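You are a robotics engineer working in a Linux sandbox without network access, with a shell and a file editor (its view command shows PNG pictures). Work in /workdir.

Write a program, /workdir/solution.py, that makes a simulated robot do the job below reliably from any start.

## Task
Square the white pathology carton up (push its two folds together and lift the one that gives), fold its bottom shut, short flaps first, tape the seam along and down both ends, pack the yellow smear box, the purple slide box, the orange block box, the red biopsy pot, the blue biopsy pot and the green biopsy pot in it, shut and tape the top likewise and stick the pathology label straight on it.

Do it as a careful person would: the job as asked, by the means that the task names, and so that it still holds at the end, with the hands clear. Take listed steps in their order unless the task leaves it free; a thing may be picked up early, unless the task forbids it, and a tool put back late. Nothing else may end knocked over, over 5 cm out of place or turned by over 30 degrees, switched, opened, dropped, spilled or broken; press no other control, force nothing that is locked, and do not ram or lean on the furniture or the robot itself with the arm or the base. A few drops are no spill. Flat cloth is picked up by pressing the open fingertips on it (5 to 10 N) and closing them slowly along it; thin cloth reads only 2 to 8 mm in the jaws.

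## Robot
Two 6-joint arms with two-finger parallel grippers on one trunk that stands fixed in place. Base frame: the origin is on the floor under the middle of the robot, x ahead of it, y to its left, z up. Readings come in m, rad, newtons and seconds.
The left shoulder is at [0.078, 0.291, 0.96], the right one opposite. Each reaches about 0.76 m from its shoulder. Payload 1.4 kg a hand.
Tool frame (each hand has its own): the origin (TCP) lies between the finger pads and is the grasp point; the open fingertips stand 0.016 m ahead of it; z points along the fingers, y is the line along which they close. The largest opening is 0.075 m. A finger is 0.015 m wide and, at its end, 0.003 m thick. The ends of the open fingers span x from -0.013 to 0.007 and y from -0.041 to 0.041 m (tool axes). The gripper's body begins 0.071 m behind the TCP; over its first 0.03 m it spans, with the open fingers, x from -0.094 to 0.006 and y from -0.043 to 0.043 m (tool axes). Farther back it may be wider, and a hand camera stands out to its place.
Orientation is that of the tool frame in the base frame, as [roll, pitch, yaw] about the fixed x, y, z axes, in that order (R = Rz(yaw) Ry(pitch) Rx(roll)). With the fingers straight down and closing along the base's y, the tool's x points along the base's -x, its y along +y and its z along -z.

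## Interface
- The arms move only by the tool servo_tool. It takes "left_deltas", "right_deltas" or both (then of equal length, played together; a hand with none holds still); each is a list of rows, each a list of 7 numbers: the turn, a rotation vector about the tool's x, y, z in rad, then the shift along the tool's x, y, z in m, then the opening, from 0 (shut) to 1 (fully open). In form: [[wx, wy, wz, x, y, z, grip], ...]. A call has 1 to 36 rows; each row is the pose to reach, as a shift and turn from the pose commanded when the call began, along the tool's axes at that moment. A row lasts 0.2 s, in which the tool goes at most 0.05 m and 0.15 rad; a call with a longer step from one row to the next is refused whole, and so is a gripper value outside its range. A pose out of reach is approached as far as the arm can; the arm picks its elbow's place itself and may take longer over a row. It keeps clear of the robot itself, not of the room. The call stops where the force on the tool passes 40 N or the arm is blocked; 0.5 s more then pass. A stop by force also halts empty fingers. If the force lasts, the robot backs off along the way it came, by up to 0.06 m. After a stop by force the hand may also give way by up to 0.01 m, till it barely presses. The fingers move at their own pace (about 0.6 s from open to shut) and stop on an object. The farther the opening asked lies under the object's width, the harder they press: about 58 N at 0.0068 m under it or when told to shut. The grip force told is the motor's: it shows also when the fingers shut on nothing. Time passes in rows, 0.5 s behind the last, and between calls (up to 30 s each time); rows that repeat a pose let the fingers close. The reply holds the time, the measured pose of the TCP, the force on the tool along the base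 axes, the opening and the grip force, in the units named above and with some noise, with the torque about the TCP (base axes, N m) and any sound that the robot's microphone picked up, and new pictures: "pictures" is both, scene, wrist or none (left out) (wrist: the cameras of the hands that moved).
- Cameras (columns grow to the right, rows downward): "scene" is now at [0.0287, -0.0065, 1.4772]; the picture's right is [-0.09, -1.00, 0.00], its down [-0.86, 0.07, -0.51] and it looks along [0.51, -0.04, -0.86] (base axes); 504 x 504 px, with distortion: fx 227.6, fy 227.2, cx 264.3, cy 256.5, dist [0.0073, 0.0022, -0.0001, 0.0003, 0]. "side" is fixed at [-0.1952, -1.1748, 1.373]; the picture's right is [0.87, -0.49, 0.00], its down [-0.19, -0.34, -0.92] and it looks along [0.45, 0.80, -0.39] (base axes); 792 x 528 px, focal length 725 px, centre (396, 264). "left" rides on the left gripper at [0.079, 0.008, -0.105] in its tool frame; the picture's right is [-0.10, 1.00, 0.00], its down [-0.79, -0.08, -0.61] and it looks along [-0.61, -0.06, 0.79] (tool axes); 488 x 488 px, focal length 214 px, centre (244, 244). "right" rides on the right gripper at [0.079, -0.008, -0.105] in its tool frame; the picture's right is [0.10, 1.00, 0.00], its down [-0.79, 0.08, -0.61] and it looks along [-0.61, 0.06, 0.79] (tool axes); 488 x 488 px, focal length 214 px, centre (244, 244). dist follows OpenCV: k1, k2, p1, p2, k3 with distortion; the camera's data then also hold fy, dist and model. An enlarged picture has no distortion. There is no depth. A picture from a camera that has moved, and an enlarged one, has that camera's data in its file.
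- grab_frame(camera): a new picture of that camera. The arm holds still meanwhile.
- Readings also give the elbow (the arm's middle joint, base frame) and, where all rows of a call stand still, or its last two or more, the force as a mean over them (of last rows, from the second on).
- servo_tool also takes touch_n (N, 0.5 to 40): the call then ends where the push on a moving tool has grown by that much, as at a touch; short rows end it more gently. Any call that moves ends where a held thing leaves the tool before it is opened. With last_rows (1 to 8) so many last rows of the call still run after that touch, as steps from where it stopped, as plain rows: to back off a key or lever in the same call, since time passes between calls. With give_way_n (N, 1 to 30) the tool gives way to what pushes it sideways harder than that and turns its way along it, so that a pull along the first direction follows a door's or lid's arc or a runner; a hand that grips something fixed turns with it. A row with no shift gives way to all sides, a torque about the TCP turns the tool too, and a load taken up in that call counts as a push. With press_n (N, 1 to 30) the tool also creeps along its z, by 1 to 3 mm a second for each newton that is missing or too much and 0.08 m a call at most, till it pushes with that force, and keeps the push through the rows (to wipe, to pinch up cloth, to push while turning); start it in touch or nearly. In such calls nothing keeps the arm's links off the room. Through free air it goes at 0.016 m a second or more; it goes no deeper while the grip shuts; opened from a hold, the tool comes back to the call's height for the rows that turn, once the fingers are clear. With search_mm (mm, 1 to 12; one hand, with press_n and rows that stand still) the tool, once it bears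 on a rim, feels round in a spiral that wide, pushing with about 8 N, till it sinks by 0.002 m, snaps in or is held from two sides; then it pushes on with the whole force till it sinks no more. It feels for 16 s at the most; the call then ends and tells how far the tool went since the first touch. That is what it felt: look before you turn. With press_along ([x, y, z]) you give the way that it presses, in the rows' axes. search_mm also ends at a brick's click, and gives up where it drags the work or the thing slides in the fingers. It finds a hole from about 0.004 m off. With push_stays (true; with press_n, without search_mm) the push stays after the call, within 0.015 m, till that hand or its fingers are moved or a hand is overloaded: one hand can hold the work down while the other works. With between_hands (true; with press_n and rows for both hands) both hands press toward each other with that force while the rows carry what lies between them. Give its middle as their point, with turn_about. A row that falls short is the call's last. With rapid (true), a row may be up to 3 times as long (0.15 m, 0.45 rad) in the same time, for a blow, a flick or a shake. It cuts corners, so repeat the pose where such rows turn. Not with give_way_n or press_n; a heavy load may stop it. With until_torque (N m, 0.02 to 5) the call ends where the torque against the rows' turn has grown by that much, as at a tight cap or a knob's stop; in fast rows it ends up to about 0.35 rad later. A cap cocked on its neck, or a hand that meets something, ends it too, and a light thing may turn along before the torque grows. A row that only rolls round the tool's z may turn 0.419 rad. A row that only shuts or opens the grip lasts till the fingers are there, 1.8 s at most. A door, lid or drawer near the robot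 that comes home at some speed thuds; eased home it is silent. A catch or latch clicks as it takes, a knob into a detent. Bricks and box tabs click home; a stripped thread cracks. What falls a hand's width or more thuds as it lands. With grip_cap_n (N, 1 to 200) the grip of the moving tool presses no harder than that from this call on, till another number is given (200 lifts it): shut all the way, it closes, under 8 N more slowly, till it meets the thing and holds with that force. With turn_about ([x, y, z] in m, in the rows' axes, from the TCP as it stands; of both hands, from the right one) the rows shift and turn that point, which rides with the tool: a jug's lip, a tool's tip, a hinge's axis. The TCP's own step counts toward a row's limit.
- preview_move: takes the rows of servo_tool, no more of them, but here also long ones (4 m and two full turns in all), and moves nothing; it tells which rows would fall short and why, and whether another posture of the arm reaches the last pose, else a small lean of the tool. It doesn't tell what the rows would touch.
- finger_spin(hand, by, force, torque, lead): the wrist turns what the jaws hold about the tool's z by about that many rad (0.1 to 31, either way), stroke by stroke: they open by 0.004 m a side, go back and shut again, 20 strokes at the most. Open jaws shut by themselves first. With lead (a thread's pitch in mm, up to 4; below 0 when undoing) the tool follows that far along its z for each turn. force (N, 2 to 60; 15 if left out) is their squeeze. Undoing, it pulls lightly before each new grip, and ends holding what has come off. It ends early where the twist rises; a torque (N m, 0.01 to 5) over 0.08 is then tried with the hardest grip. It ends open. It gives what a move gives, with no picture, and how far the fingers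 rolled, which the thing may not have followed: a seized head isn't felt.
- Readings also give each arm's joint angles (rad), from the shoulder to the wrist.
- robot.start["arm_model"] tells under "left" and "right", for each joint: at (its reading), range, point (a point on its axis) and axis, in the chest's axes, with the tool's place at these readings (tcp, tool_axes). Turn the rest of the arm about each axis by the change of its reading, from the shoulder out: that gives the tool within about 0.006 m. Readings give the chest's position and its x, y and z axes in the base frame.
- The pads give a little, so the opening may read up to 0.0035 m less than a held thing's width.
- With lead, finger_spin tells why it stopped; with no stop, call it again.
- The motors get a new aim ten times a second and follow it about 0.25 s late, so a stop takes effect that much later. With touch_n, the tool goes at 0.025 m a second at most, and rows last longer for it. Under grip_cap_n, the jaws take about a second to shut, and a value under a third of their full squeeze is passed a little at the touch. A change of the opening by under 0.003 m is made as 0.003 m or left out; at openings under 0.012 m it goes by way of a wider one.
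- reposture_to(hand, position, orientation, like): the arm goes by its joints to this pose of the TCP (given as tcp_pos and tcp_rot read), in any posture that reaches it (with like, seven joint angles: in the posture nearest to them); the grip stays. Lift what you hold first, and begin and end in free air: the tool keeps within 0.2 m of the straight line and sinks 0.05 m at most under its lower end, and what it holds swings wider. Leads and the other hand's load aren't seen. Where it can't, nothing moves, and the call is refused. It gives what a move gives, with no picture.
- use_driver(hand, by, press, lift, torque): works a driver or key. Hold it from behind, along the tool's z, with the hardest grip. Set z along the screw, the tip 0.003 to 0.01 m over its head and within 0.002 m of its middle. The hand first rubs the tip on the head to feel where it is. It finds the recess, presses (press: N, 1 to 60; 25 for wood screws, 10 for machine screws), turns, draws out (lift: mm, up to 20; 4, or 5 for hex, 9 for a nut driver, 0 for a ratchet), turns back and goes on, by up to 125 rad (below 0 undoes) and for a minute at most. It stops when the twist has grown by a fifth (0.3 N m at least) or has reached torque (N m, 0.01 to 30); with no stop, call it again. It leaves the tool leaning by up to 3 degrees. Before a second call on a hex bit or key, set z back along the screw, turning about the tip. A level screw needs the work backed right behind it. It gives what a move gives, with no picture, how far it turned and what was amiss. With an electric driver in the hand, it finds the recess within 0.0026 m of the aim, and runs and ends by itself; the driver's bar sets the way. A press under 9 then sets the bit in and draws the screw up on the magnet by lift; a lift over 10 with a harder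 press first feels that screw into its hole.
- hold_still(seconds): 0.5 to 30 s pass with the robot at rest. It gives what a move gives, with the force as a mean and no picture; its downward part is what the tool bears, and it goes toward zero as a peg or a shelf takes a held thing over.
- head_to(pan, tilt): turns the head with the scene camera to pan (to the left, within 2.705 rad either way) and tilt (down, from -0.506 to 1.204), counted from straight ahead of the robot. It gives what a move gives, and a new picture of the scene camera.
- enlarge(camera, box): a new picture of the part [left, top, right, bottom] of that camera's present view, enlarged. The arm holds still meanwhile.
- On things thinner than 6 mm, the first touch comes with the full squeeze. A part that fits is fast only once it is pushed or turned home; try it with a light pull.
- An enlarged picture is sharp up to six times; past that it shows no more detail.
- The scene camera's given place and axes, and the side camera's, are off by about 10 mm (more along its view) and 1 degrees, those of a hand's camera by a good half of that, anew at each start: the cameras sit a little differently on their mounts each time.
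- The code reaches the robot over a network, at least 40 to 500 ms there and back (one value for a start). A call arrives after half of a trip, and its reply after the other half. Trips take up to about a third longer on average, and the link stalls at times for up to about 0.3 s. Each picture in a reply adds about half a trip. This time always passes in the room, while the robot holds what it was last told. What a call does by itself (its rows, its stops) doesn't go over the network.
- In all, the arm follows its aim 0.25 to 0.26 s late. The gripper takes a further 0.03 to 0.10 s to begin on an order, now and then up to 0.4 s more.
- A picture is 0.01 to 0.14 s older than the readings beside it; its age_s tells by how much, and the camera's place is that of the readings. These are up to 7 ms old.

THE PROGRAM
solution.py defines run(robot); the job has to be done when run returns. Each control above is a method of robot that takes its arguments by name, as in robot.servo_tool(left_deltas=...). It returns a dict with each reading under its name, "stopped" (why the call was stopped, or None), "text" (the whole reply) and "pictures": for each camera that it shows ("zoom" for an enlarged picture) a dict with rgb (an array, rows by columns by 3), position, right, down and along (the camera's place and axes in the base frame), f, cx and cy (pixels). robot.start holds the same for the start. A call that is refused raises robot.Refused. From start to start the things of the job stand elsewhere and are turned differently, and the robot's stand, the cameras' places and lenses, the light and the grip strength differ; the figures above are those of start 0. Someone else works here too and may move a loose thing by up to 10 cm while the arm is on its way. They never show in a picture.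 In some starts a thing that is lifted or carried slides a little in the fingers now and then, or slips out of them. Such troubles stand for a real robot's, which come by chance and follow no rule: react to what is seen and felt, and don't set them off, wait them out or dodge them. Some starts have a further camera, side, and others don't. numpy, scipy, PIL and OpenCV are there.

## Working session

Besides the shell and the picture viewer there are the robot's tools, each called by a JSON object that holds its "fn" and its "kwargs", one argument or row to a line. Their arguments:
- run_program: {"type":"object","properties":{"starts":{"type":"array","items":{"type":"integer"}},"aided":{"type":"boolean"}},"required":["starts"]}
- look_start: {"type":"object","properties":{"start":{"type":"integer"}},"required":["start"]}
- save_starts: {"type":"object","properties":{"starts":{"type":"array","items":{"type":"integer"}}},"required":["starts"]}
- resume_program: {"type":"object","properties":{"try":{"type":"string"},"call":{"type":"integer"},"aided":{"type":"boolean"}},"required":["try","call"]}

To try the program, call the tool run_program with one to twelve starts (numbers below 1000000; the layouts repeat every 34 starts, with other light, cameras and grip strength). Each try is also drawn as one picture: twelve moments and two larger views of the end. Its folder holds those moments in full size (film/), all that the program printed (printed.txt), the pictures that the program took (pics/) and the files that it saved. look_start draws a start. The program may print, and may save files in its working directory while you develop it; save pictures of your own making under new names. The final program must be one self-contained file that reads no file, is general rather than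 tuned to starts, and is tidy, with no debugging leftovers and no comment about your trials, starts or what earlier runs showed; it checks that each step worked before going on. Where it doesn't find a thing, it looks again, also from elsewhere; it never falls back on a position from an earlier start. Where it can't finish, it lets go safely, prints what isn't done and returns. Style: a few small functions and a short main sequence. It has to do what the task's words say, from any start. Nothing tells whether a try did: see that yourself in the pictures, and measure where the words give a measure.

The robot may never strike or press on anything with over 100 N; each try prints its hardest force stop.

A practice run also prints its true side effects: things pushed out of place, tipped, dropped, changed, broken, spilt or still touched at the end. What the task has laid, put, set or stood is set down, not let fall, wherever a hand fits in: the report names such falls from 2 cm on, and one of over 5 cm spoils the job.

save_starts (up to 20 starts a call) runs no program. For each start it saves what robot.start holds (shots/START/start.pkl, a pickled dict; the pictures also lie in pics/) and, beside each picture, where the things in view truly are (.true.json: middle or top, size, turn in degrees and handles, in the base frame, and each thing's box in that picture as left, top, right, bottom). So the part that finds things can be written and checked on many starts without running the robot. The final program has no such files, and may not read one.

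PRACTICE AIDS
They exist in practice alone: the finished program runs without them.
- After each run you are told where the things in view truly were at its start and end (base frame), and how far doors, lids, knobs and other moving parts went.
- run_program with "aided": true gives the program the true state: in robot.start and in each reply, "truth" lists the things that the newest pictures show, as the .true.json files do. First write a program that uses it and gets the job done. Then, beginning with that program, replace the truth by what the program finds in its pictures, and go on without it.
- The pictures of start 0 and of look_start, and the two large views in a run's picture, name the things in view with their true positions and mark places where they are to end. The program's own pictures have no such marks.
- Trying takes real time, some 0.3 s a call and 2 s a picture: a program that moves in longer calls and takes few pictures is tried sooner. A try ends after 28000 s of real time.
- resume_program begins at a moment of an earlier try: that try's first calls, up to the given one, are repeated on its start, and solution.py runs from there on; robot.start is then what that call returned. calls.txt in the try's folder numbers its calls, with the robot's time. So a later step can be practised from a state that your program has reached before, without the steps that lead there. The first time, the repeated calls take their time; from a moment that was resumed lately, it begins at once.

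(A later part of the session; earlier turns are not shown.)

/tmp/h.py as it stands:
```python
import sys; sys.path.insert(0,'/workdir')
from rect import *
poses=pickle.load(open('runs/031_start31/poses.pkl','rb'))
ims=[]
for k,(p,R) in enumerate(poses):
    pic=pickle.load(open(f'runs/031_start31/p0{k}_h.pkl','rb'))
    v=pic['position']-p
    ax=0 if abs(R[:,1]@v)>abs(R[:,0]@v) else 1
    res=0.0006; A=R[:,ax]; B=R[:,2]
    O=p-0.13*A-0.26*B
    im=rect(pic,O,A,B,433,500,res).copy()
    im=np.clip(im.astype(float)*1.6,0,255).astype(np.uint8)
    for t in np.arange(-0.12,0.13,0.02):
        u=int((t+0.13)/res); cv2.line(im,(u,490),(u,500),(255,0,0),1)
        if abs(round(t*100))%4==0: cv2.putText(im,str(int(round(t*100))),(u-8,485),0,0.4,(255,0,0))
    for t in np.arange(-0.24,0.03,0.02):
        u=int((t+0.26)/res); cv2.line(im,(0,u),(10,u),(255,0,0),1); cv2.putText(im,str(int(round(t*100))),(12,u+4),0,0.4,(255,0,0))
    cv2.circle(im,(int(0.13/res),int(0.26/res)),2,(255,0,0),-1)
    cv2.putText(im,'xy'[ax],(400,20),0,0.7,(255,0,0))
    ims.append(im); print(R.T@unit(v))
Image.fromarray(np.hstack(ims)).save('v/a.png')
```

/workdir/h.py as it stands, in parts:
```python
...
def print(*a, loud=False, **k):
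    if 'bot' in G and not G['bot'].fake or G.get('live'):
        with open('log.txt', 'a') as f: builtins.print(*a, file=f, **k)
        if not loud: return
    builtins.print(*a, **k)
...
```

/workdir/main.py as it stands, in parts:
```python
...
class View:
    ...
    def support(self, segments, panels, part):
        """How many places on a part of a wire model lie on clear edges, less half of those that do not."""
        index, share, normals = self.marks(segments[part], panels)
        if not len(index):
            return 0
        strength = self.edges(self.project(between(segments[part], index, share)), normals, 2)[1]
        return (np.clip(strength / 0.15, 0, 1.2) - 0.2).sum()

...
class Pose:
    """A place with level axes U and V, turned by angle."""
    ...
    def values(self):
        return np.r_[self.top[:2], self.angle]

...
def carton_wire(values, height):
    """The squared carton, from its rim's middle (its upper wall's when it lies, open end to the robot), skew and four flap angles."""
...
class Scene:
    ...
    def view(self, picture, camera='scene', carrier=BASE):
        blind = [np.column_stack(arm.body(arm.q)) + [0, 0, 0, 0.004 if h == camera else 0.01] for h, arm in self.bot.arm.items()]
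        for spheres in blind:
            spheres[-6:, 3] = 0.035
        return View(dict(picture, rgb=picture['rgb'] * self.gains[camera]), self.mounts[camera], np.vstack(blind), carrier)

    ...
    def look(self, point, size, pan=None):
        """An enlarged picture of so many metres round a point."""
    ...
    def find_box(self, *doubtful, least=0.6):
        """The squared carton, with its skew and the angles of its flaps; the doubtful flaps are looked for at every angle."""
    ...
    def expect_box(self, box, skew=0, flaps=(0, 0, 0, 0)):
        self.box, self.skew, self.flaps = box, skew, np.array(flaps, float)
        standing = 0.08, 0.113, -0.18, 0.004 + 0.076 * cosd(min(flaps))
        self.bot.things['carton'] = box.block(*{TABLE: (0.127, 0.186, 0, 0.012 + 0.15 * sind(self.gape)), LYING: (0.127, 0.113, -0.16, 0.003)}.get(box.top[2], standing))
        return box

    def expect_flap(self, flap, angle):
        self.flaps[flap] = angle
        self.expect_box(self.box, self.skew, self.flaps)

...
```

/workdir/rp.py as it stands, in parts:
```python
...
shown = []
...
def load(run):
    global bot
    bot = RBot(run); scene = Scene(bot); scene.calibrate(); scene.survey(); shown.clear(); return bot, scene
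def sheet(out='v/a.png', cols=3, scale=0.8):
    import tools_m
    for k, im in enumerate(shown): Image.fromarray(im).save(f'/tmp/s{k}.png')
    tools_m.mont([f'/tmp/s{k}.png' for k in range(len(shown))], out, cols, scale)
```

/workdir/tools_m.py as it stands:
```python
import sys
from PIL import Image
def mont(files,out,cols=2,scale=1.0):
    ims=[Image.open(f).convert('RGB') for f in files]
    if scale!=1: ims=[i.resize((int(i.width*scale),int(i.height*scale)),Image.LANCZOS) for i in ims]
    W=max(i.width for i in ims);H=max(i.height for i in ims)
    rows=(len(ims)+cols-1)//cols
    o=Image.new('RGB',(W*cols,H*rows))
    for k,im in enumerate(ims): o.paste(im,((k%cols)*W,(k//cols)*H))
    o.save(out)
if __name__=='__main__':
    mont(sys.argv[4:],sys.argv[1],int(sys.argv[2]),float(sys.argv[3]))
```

{"fn": "run_program", "kwargs": {
  "starts": [1015,1020,1018,1013],
  "aided": true
}}

```text
start 1015: the program ran to its end; ended at 627 s after 397 calls; force stops 1, the hardest at 40 N; side effects: none; picture: runs/125_start1015/film.png
truly, at the start (base frame, m): white pathology carton middle [0.508, 0.015, 0.742], turned -85.0 degrees; yellow smear box middle [0.425, 0.199, 0.755], turned 9.0 degrees; white pathology carton inside top [0.464, 0.011, 0.818], turned -85.0 degrees; purple slide box middle [0.403, 0.367, 0.759], turned 10.0 degrees; orange block box middle [0.414, 0.283, 0.761], turned 4.0 degrees; red biopsy pot middle [0.497, 0.379, 0.765], turned 7.0 degrees; blue biopsy pot middle [0.509, 0.295, 0.765], turned 7.0 degrees; green biopsy pot middle [0.52, 0.211, 0.765], turned 7.0 degrees; pathology label middle [0.537, -0.508, 0.815], turned -103.0 degrees; white pathology carton front bottom flap middle [0.42, 0.007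, 0.742], turned to 0.0 degrees (shut 90.0, open 0.0); white pathology carton left bottom flap middle [0.42, 0.042, 0.748], turned to 0.0 degrees (shut 90.0, open 0.0); white pathology carton back bottom flap middle [0.432, -0.142, 0.751], turned to 0.0 degrees (shut 90.0, open 0.0); white pathology carton right bottom flap middle [0.439, -0.177, 0.744], turned to -0.0 degrees (shut 90.0, open 0.0); white pathology carton left wall middle [0.505, 0.05, 0.748], turned to 2.0 degrees (shut 90.0, open 0.0); white pathology carton back wall middle [0.521, -0.135, 0.751], turned to 178.0 degrees (shut 90.0, open 0.0); white pathology carton right wall middle [0.524, -0.17, 0.744], turned to 2.0 degrees (shut 90.0, open 0.0)
truly, at the end (base frame, m): white pathology carton middle [0.343, 0.001, 0.866], turned -86.0 degrees; yellow smear box middle [0.425, 0.199, 0.755], turned 9.0 degrees; white pathology carton inside top [0.42, 0.006, 0.911], turned -86.0 degrees; purple slide box middle [0.403, 0.367, 0.759], turned 10.0 degrees; orange block box middle [0.414, 0.283, 0.761], turned 3.0 degrees; red biopsy pot middle [0.497, 0.379, 0.765], turned 7.0 degrees; blue biopsy pot middle [0.509, 0.295, 0.765], turned 7.0 degrees; green biopsy pot middle [0.52, 0.211, 0.765], turned 7.0 degrees; pathology label middle [0.537, -0.508, 0.815], turned -103.0 degrees; label feeder middle [0.562, -0.514, 0.777], turned -103.0 degrees; specimen tray middle [0.454, 0.288, 0.746], turned 7.0 degrees; red tape gun middle [0.521, -0.339, 0.769], turned 4.0 degrees
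truly, parts that move: white pathology carton front bottom flap turns from 90 (shut) to 0 (open) degrees: 0 at the start, 0 to 0.2 on the way, 0.2 at the end; white pathology carton left bottom flap turns from 90 (shut) to 0 (open) degrees: 0 at the start, 0 to 148.5 on the way, 81.3 at the end; white pathology carton back bottom flap turns from 90 (shut) to 0 (open) degrees: 0 at the start, -18.5 to 0.1 on the way, -4.6 at the end; white pathology carton right bottom flap turns from 90 (shut) to 0 (open) degrees: -0 at the start, -0 to 144.1 on the way, 78.9 at the end; white pathology carton left wall turns from 90 (shut) to 0 (open) degrees: 2 at the start, 2 to 135 on the way, 88.5 at the end; white pathology carton back wall turns from 90 (shut) to 0 (open) degrees: 178 at the start, 45 to 178 on the way, 91.5 at the end; white pathology carton right wall turns from 90 (shut) to 0 (open) degrees: 2 at the start, 2 to 135 on the way, 88.5 at the end; white pathology carton left top flap turns from 90 (shut) to 0 (open) degrees: 0 at the start, -0.4 to 0 on the way, -0.4 at the end
   NOTE 204 square ['stopped in row 3 (left hand): the force on the tool passed its limit at 40 N (the readings are from after the stop); the commanded pose is now the measured one']
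square_up has not worked: stopped in row 3 (left hand): the force on the tool passed its limit at 40 N (the readings are from after the stop); the commanded pose is now the measured one.
   RETRY 204 square square_u:1432 lift_fol:1415 <genexpr:1415 gives:1410 check_st:384 stopped in row 3 (left hand): the force on the tool passed i

start 1020: the program ran to its end; ended at 432 s after 307 calls; force stops 0; side effects: none; picture: runs/125_start1020/film.png
truly, at the start (base frame, m): white pathology carton middle [0.516, 0.008, 0.742], turned -83.0 degrees; yellow smear box middle [0.5, 0.395, 0.755], turned -170.0 degrees; white pathology carton inside top [0.472, 0.003, 0.818], turned -83.0 degrees; purple slide box middle [0.525, 0.227, 0.759], turned -169.0 degrees; orange block box middle [0.513, 0.311, 0.761], turned -175.0 degrees; red biopsy pot middle [0.431, 0.213, 0.765], turned -172.0 degrees; blue biopsy pot middle [0.419, 0.297, 0.765], turned -172.0 degrees; green biopsy pot middle [0.406, 0.381, 0.765], turned -172.0 degrees; pathology label middle [0.476, -0.505, 0.815], turned -110.0 degrees; white pathology carton left bottom flap middle [0.428, 0.033, 0.748], turned to 0.0 degrees (shut 90.0, open 0.0); white pathology carton front bottom flap middle [0.428, -0.002, 0.742], turned to 0.0 degrees (shut 90.0, open 0.0); white pathology carton back bottom flap middle [0.445, -0.151, 0.751], turned to 0.0 degrees (shut 90.0, open 0.0); white pathology carton right bottom flap middle [0.453, -0.185, 0.744], turned to -0.0 degrees (shut 90.0, open 0.0); white pathology carton left wall middle [0.512, 0.043, 0.748], turned to 2.0 degrees (shut 90.0, open 0.0); white pathology carton back wall middle [0.533, -0.141, 0.751], turned to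 178.0 degrees (shut 90.0, open 0.0); white pathology carton right wall middle [0.537, -0.176, 0.744], turned to 2.0 degrees (shut 90.0, open 0.0)
truly, at the end (base frame, m): white pathology carton middle [0.348, -0.009, 0.866], turned -84.0 degrees; yellow smear box middle [0.5, 0.395, 0.755], turned -170.0 degrees; white pathology carton inside top [0.425, -0.001, 0.911], turned -84.0 degrees; purple slide box middle [0.525, 0.227, 0.759], turned -169.0 degrees; orange block box middle [0.513, 0.311, 0.761], turned -175.0 degrees; red biopsy pot middle [0.431, 0.213, 0.765], turned -172.0 degrees; blue biopsy pot middle [0.419, 0.297, 0.765], turned -172.0 degrees; green biopsy pot middle [0.406, 0.381, 0.765], turned -172.0 degrees; pathology label middle [0.476, -0.505, 0.815], turned -110.0 degrees; label feeder middle [0.5, -0.514, 0.777], turned -110.0 degrees; specimen tray middle [0.473, 0.305, 0.746], turned -172.0 degrees
truly, parts that move: white pathology carton left bottom flap turns from 90 (shut) to 0 (open) degrees: 0 at the start, 0 to 148.8 on the way, 80.8 at the end; white pathology carton front bottom flap turns from 90 (shut) to 0 (open) degrees: 0 at the start, 0 to 0 on the way, 0 at the end; white pathology carton back bottom flap turns from 90 (shut) to 0 (open) degrees: 0 at the start, -15 to 2.9 on the way, -1.4 at the end; white pathology carton right bottom flap turns from 90 (shut) to 0 (open) degrees: -0 at the start, -0 to 147.2 on the way, 79.5 at the end; white pathology carton left wall turns from 90 (shut) to 0 (open) degrees: 2 at the start, 2 to 135 on the way, 87.9 at the end; white pathology carton back wall turns from 90 (shut) to 0 (open) degrees: 178 at the start, 45 to 178 on the way, 92.1 at the end; white pathology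 carton right wall turns from 90 (shut) to 0 (open) degrees: 2 at the start, 2 to 135 on the way, 87.9 at the end; white pathology carton left top flap turns from 90 (shut) to 0 (open) degrees: 0 at the start, 0 to 0 on the way, -0 at the end

start 1018: the program ran to its end; ended at 394 s after 284 calls; force stops 0; side effects: none; picture: runs/125_start1018/film.png
truly, at the start (base frame, m): white pathology carton middle [0.412, 0.128, 0.742], turned -106.0 degrees; yellow smear box middle [0.392, 0.362, 0.755], turned 6.0 degrees; white pathology carton inside top [0.369, 0.14, 0.818], turned -106.0 degrees; purple slide box middle [0.38, 0.531, 0.759], turned 7.0 degrees; orange block box middle [0.386, 0.446, 0.761], turned 0.0 degrees; red biopsy pot middle [0.474, 0.538, 0.765], turned 4.0 degrees; blue biopsy pot middle [0.481, 0.453, 0.765], turned 4.0 degrees; green biopsy pot middle [0.487, 0.368, 0.765], turned 4.0 degrees; white pathology carton back bottom flap middle [0.286, 0.008, 0.751], turned to 0.0 degrees (shut 90.0, open 0.0); white pathology carton right bottom flap middle [0.28, -0.027, 0.744], turned to -0.0 degrees (shut 90.0, open 0.0); white pathology carton back wall middle [0.371, -0.016, 0.751], turned to 178.0 degrees (shut 90.0, open 0.0); white pathology carton front bottom flap middle [0.327, 0.152, 0.742], turned to 0.0 degrees (shut 90.0, open 0.0); white pathology carton left bottom flap middle [0.34, 0.185, 0.748], turned to 0.0 degrees (shut 90.0, open 0.0); specimen tray middle [0.426, 0.449, 0.746], turned 4.0 degrees; white pathology carton left wall middle [0.422, 0.162, 0.748], turned to 2.0 degrees (shut 90.0, open 0.0); white pathology carton back top flap middle [0.456, -0.041, 0.751], turned to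 0.0 degrees (shut 90.0, open 0.0)
truly, at the end (base frame, m): white pathology carton middle [0.333, -0.019, 0.866], turned -65.0 degrees; yellow smear box middle [0.392, 0.362, 0.755], turned 6.0 degrees; white pathology carton inside top [0.403, 0.014, 0.911], turned -65.0 degrees; purple slide box middle [0.38, 0.531, 0.759], turned 7.0 degrees; orange block box middle [0.386, 0.446, 0.761], turned 0.0 degrees; red biopsy pot middle [0.474, 0.538, 0.765], turned 4.0 degrees; blue biopsy pot middle [0.481, 0.453, 0.765], turned 4.0 degrees; green biopsy pot middle [0.487, 0.368, 0.765], turned 4.0 degrees; pathology label middle [0.399, -0.418, 0.815], turned -82.0 degrees; label feeder middle [0.425, -0.414, 0.777], turned -82.0 degrees; specimen tray middle [0.426, 0.449, 0.746], turned 4.0 degrees
truly, parts that move: white pathology carton back bottom flap turns from 90 (shut) to 0 (open) degrees: 0 at the start, -15.8 to 0 on the way, -2 at the end; white pathology carton right bottom flap turns from 90 (shut) to 0 (open) degrees: -0 at the start, -0.3 to 143.6 on the way, 76.3 at the end; white pathology carton back wall turns from 90 (shut) to 0 (open) degrees: 178 at the start, 45 to 178 on the way, 91.8 at the end; white pathology carton front bottom flap turns from 90 (shut) to 0 (open) degrees: 0 at the start, 0 to 0 on the way, 0 at the end; white pathology carton left bottom flap turns from 90 (shut) to 0 (open) degrees: 0 at the start, 0 to 148.2 on the way, 80.5 at the end; white pathology carton left wall turns from 90 (shut) to 0 (open) degrees: 2 at the start, 2 to 135 on the way, 88.2 at the end; white pathology carton back top flap turns from 90 (shut) to 0 (open) degrees: 0 at the start, 0 to 0.6 on the way, 0.6 at the end; white pathology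 carton front top flap turns from 90 (shut) to 0 (open) degrees: 0 at the start, 0 to 1.3 on the way, 1.3 at the end

start 1013: the program ran to its end; ended at 499 s after 350 calls; force stops 0; side effects: none; picture: runs/125_start1013/film.png
truly, at the start (base frame, m): white pathology carton middle [0.469, 0.071, 0.742], turned -72.0 degrees; yellow smear box middle [0.494, 0.456, 0.755], turned -168.0 degrees; white pathology carton inside top [0.427, 0.057, 0.818], turned -72.0 degrees; purple slide box middle [0.524, 0.288, 0.759], turned -167.0 degrees; orange block box middle [0.509, 0.372, 0.761], turned -174.0 degrees; red biopsy pot middle [0.431, 0.272, 0.765], turned -170.0 degrees; blue biopsy pot middle [0.416, 0.355, 0.765], turned -170.0 degrees; green biopsy pot middle [0.401, 0.439, 0.765], turned -170.0 degrees; pathology label middle [0.491, -0.474, 0.815], turned -96.0 degrees; white pathology carton left bottom flap middle [0.378, 0.078, 0.748], turned to 0.0 degrees (shut 90.0, open 0.0); white pathology carton front bottom flap middle [0.385, 0.044, 0.742], turned to 0.0 degrees (shut 90.0, open 0.0); specimen tray middle [0.47, 0.365, 0.746], turned -170.0 degrees; white pathology carton back bottom flap middle [0.431, -0.099, 0.751], turned to 0.0 degrees (shut 90.0, open 0.0); white pathology carton left wall middle [0.458, 0.104, 0.748], turned to 2.0 degrees (shut 90.0, open 0.0); white pathology carton right bottom flap middle [0.446, -0.131, 0.744], turned to -0.0 degrees (shut 90.0, open 0.0); white pathology carton left top flap middle [0.539, 0.131, 0.748], turned to 0.0 degrees (shut 90.0, open 0.0)
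truly, at the end (base frame, m): white pathology carton middle [0.338, -0.025, 0.866], turned -68.0 degrees; yellow smear box middle [0.494, 0.456, 0.755], turned -168.0 degrees; white pathology carton inside top [0.409, 0.003, 0.911], turned -68.0 degrees; purple slide box middle [0.524, 0.288, 0.759], turned -167.0 degrees; orange block box middle [0.509, 0.372, 0.761], turned -174.0 degrees; red biopsy pot middle [0.431, 0.272, 0.765], turned -170.0 degrees; blue biopsy pot middle [0.416, 0.355, 0.765], turned -170.0 degrees; green biopsy pot middle [0.401, 0.439, 0.765], turned -170.0 degrees; pathology label middle [0.491, -0.474, 0.815], turned -96.0 degrees; label feeder middle [0.517, -0.477, 0.777], turned -96.0 degrees; specimen tray middle [0.47, 0.365, 0.746], turned -170.0 degrees; red tape gun middle [0.476, -0.299, 0.769], turned 2.0 degrees
truly, parts that move: white pathology carton left bottom flap turns from 90 (shut) to 0 (open) degrees: 0 at the start, 0 to 150.8 on the way, 80.8 at the end; white pathology carton front bottom flap turns from 90 (shut) to 0 (open) degrees: 0 at the start, 0 to 0 on the way, 0 at the end; white pathology carton back bottom flap turns from 90 (shut) to 0 (open) degrees: 0 at the start, -18.9 to 0.5 on the way, -5.3 at the end; white pathology carton left wall turns from 90 (shut) to 0 (open) degrees: 2 at the start, 2 to 135 on the way, 87.5 at the end; white pathology carton right bottom flap turns from 90 (shut) to 0 (open) degrees: -0 at the start, -0.1 to 139.9 on the way, 74.8 at the end; white pathology carton left top flap turns from 90 (shut) to 0 (open) degrees: 0 at the start, 0 to 0 on the way, 0 at the end; white pathology carton back wall turns from 90 (shut) to 0 (open) degrees: 178 at the start, 45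 to 178 on the way, 92.5 at the end; white pathology carton right wall turns from 90 (shut) to 0 (open) degrees: 2 at the start, 2 to 135 on the way, 87.5 at the end
```

```bash
cd /workdir && for s in 1015 1020 1018 1013; do echo "--- $s"; sed -n '/== calR/,/== stand/p' runs/125_start$s/log.txt | grep -v "^   fit\|^$" | cut -c1-230; done; ls runs/125_start1020/*_{carried,down,released,stood}.png runs/125_start1015/*_{carried,down,released,stood}.png runs/125_start1018/*_{carried,down,released,stood}.png runs/125_start1013/*_{carried,down,released,stood}.png > /tmp/l; python tools_m.py v/a.png 4 0.5 $(cat /tmp/l)
```

```text
--- 1015
== calR 144
   touch 0.366 0.001 0.744 0.746 -29.865 [ 0.462 -0.075 -0.51 ] 0.0
   a6 F8 slip1 z11   a8 F11 slip1 z15   a10 F14 slip2 z21   a11 F16 slip2 z26   a11 F19 slip2 z28   NOTE 204 square ['stopped in row 3 (left hand): the force on the tool passed its limit at 40 N (the readings are from after the st
   RETRY 204 square square_u:1432 lift_fol:1415 <genexpr:1415 gives:1410 check_st:384 stopped in row 3 (left hand): the force on the tool passed i
   ASTRAY 216 square right 14 0.0
   ASTRAY 217 square right 3 0.0
   ASTRAY 220 square left 13 0.0
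   ASTRAY 221 square left 3 0.0
   touch 0.365 0.002 0.743 0.744 -24.326 [ 0.456 -0.075  0.327] 0.0
   a6 F8 slip1 z13   a8 F12 slip1 z20   a11 F15 slip2 z26   a11 F19 slip2 z30   a11 F22 slip3 z32   a11 F26 slip3 z33   a16 F20 slip1 z44   a22 F15 slip-0 z55   a29 F12 slip-1 z69   a37 F9 slip-3 z85   a46 F8 slip-3 z104   a55 F7 
   40 overfolded  bbf=0 btf=0 bw=45 fbf=0 lw=135 rbf=0 rtf=0 rw=135 r[-2 -28 19]
   41 left  
== square 311
   stand right [-1, 55, -20, 0] 0.0072
   45 carried  bbf=-6 bw=94 fbf=0 lbf=1 lw=86 rbf=0 rw=86 [0.273, -0.011, 0.859] -85.0 55 l[-3 0 0] r[-4 -1 -5]
   46 down  bbf=-1 bw=87 fbf=0 lbf=1 lw=93 rbf=0 rw=93 [0.275, -0.014, 0.845] -86.0 58 l[-3 0 0] r[-1 5 6]
   47 released  bbf=-4 bw=88 fbf=0 lbf=1 lw=92 rbf=0 rw=92 [0.267, -0.014, 0.839] -86.0 53 l[-3 0 0] r[-2 3 1]
   48 stood  bbf=-4 bw=90 fbf=0 lbf=1 lw=90 rbf=0 rw=90 [0.349, -0.008, 0.872] -85.0 92 l[-4 0 1] r[-4 1 -3]
== stand 337
--- 1020
== calR 148
   touch 0.364 0.001 0.742 0.748 -24.326 [ 0.473 -0.07   0.202] 0.0
   a6 F8 slip1 z13   a8 F11 slip1 z18   a10 F14 slip2 z23   a11 F16 slip2 z29   a11 F19 slip2 z30   a11 F22 slip3 z31   a16 F20 slip1 z42   a22 F15 slip-0 z54   a29 F12 slip-1 z70   a37 F9 slip-2 z87   a46 F8 slip-2 z104   a55 F7 
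   29 overfolded  bbf=0 btf=0 bw=45 lw=135 rbf=-0 rtf=-0 rw=135 [0.476, 0.006, 0.742] -90.0 0 l[-2 1 3] r[-6 -23 17]
   30 left   [0.483, 0.011, 0.742] -88.0 0 l[-2 1 4]
== square 224
   stand right [-1, 55, -20, 0] 0.0072
   35 carried  bbf=-1 bw=90 fbf=0 lbf=0 lw=90 rbf=-0 rw=90 [0.273, -0.021, 0.862] -86.0 59 l[-2 2 7] r[-3 -1 -3]
   36 down  bbf=3 bw=86 fbf=0 lbf=0 lw=94 rbf=-0 rw=94 [0.274, -0.024, 0.849] -86.0 62 l[-2 2 7] r[0 3 8]
   37 released  bbf=1 bw=88 fbf=0 lbf=0 lw=92 rbf=-0 rw=92 [0.281, -0.023, 0.853] -86.0 64 l[-2 2 7] r[0 3 8]
   38 stood  bbf=0 bw=90 fbf=0 lbf=0 lw=90 rbf=-0 rw=90 [0.375, -0.016, 0.894] -85.0 101 l[-2 2 7] r[8 2 16]
== stand 247
--- 1018
== calR 146
   touch 0.364 0.0 0.744 0.747 -29.865 [  0.391   0.056 -15.778] 0.0
   a6 F8 slip1 z11   a7 F10 slip1 z15   a8 F12 slip1 z20   a10 F14 slip2 z23   a11 F16 slip2 z25   a11 F18 slip3 z26   a16 F18 slip1 z40   a22 F15 slip-0 z55   a29 F12 slip-1 z70   a37 F9 slip-3 z86   a46 F8 slip-2 z105   a55 F7 s
   25 overfolded  bbf=0 btf=0 bw=45 fbf=0 lw=135 rbf=-0 rw=135 [0.415, 0.128, 0.742] -107.0 0 r[-9 -17 20]
   26 left  bbf=0 lbf=0 lw=84 [0.416, 0.129, 0.742] -106.0 0
== square 200
   stand right [-1, 55, -20, 0] 0.004307573640720626
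   30 carried  bbf=-3 bw=102 fbf=0 lbf=0 lw=78 rbf=-0 rw=78 [0.255, -0.036, 0.87] -70.0 59 l[-1 2 5] r[-4 -2 -3]
   31 down  bbf=-0 bw=97 fbf=0 lbf=0 lw=83 rbf=-0 rw=83 [0.257, -0.04, 0.85] -69.0 60 l[-1 2 5] r[-2 4 4]
   32 released  bbf=-1 bw=98 fbf=0 lbf=0 lw=82 rbf=-0 rw=82 [0.262, -0.038, 0.852] -69.0 63 l[0 2 6] r[-3 4 3]
   33 stood  bbf=-2 bw=98 fbf=0 lbf=0 lw=82 rbf=-0 rw=82 [0.334, -0.01, 0.872] -69.0 92 l[-1 2 6] r[-3 2 2]
== stand 227
--- 1013
== calR 147
   ASTRAY 190 square left 11 0.0
   ASTRAY 191 square left 2 0.0
   touch 0.372 0.001 0.748 0.748 -24.326 [ 0.439 -0.022 -2.678] 0.0
   a6 F8 slip-1 z10   a8 F11 slip-1 z15   a10 F14 slip-1 z21   a11 F16 slip-1 z24   a11 F19 slip-1 z24   a11 F22 slip-1 z25   a16 F20 slip-2 z35   a22 F15 slip-2 z48   a29 F12 slip-3 z63   a37 F9 slip-2 z83   a46 F8 slip-2 z102   
   35 overfolded  bbf=0 btf=0 bw=45 fbf=0 lw=135 rbf=-0 rtf=-0 rw=135 r[-3 -26 16]
   36 left   r[-1 -2 -3]
== square 267
   stand right [-1, 55, 0, 0] 0.008
   40 carried  bbf=-6 bw=99 fbf=0 lbf=0 lw=81 rbf=-0 rw=81 [0.262, -0.037, 0.864] -72.0 55 r[-3 -3 -4]
   41 down  bbf=-2 bw=96 fbf=0 lbf=0 lw=84 rbf=-0 rw=84 [0.262, -0.043, 0.846] -71.0 57 r[-1 -2 4]
   42 released  bbf=-4 bw=96 fbf=0 lbf=0 lw=84 rbf=-0 rw=84 [0.256, -0.045, 0.841] -71.0 54
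   43 stood  bbf=-5 bw=96 fbf=0 lbf=0 lw=84 rbf=-0 rw=84 [0.337, -0.018, 0.871] -71.0 92 l[-2 2 1] r[2 -1 3]
== stand 294
```

View /workdir/v/a.png

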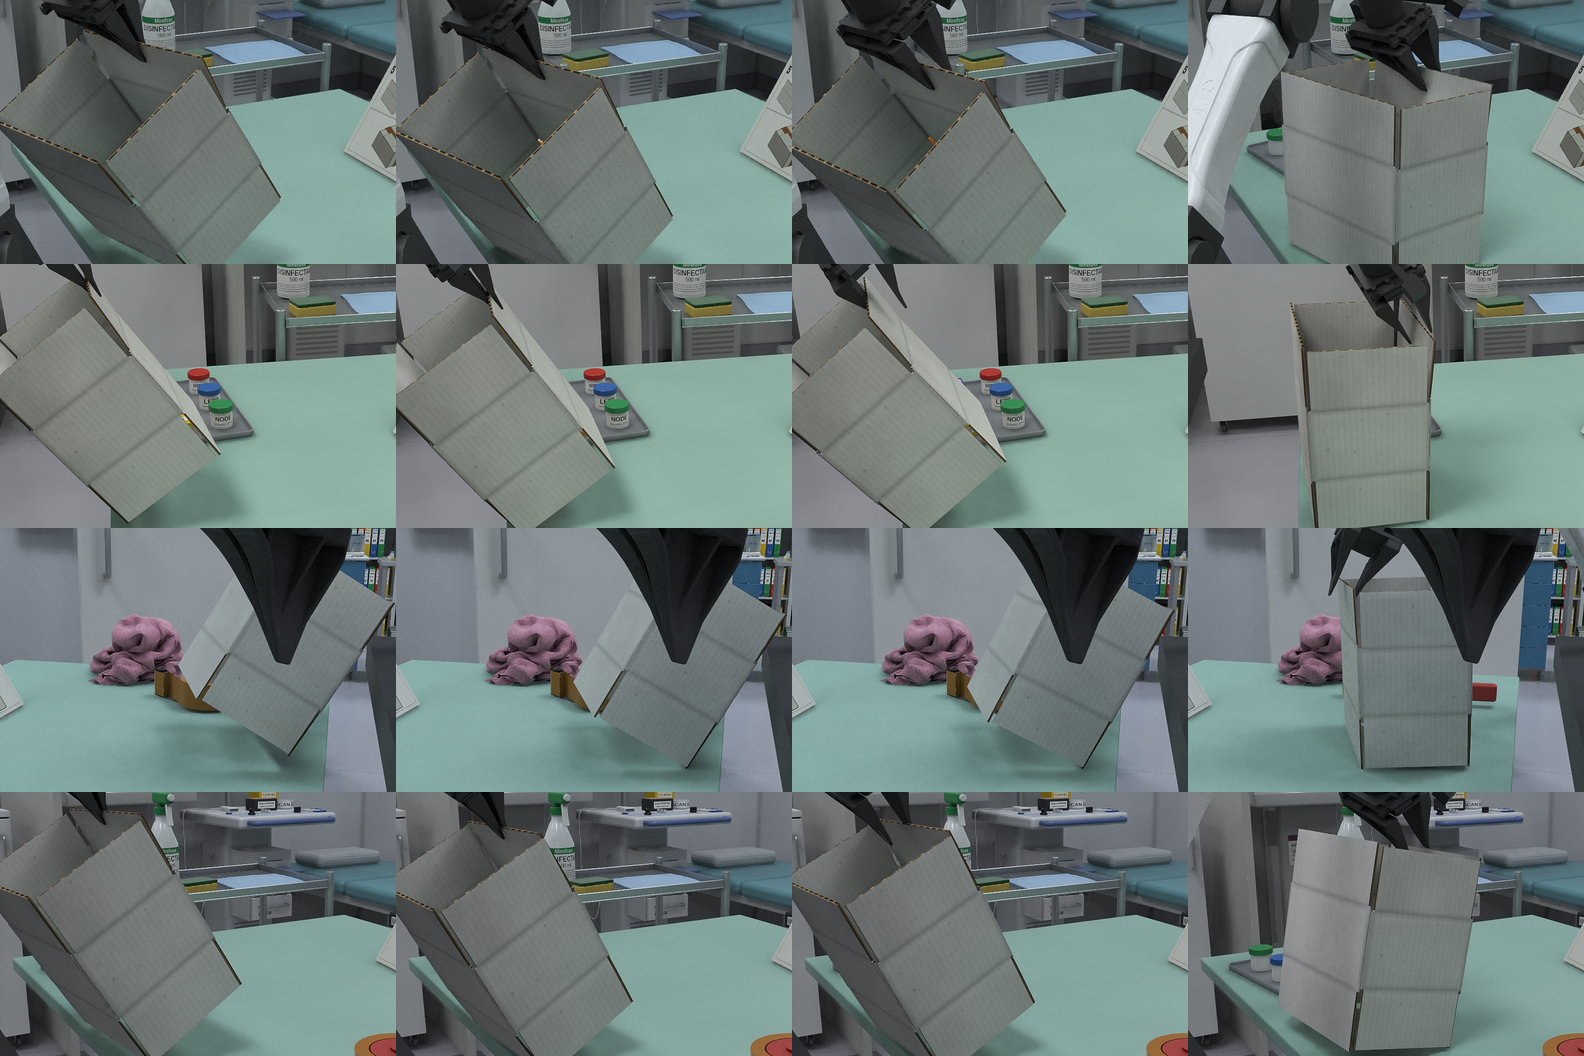

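```bash
cd /workdir && cat > t38.py <<'E'
from rp import *
import rp, io, contextlib
with contextlib.redirect_stdout(io.StringIO()): bot, scene = load('runs/124_start1018')
scene.expect_box(Pose((0.407, 0.009), 23, UPTURNED), -4, (3, 85, 2, 85))
keep = []
for k in (296, 365, 431):
    bot.k = k
    for f in (LEFT, RIGHT): scene.expect_flap(f, 85)
    scene.find_box(LEFT, RIGHT); keep.append(shown[-1])
    bot.k = k; view = scene.look(scene.box.top, 0.46); values = np.r_[scene.box.values, scene.skew, scene.flaps]
    for j in (5, 7):
        builtins.print(j, [int(view.support(*carton_wire(np.r_[values[:j], a, values[j + 1:]], UPTURNED), slice(8 * j - 32, 8 * j - 29))) for a in np.arange(-18, 110, 3)])
shown[:] = keep
sheet(cols=3, scale=0.8)
E
OMP_NUM_THREADS=1 python t38.py | tr -d ,
```

```text
fit 298 carton 0.79/365 [417 22 24 -4 4 83 1 86]
fit 298 carton2 0.84/453 [417 22 24 -4 4 0 1 -10]
5 [0 0 0 1 3 14 31 22 19 9 5 4 2 0 0 0 0 1 1 0 0 0 0 0 0 0 1 2 1 1 2 6 9 11 6 3 5 4 2 2 0 0 0]
7 [2 4 14 28 11 8 9 4 4 2 1 0 2 7 0 0 2 -1 0 2 2 1 1 2 1 0 0 1 0 0 0 1 2 3 4 6 6 5 -1 0 0 -1 0]
fit 367 carton 0.77/367 [413 46 27 -5 4 81 0 87]
fit 367 carton2 0.80/408 [413 45 27 -6 4 80 0 -17]
5 [-2 -3 -2 0 1 5 25 17 19 16 7 6 4 2 2 1 1 0 1 1 0 0 1 1 2 0 0 1 4 4 7 11 13 11 7 7 5 3 2 2 2 0 0]
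7 [22 19 5 6 7 7 4 1 1 0 1 0 10 2 2 2 1 1 3 4 3 2 1 1 0 0 0 0 0 0 1 2 2 2 3 3 3 3 4 0 0 0 0]
fit 433 carton 0.67/354 [427 17 16 -3 4 91 -1 87]
fit 433 carton2 0.71/350 [427 16 16 -2 5 85 -1 89]
fit 433 carton 0.67/347 [431 -1 15 -6 3 80 -1 87]
fit 433 carton2 0.67/347 [431 -2 15 -7 3 79 -1 87]
5 [1 1 2 3 5 12 15 9 5 2 0 0 0 0 0 0 0 0 0 0 0 0 0 1 0 1 2 0 0 2 2 4 6 7 10 9 3 4 5 3 0 0 0]
7 [1 2 4 7 5 8 6 4 2 5 4 3 8 5 2 0 1 1 2 4 2 1 1 0 0 -1 -1 0 1 0 1 0 2 2 4 6 7 6 3 2 1 1 0]
```

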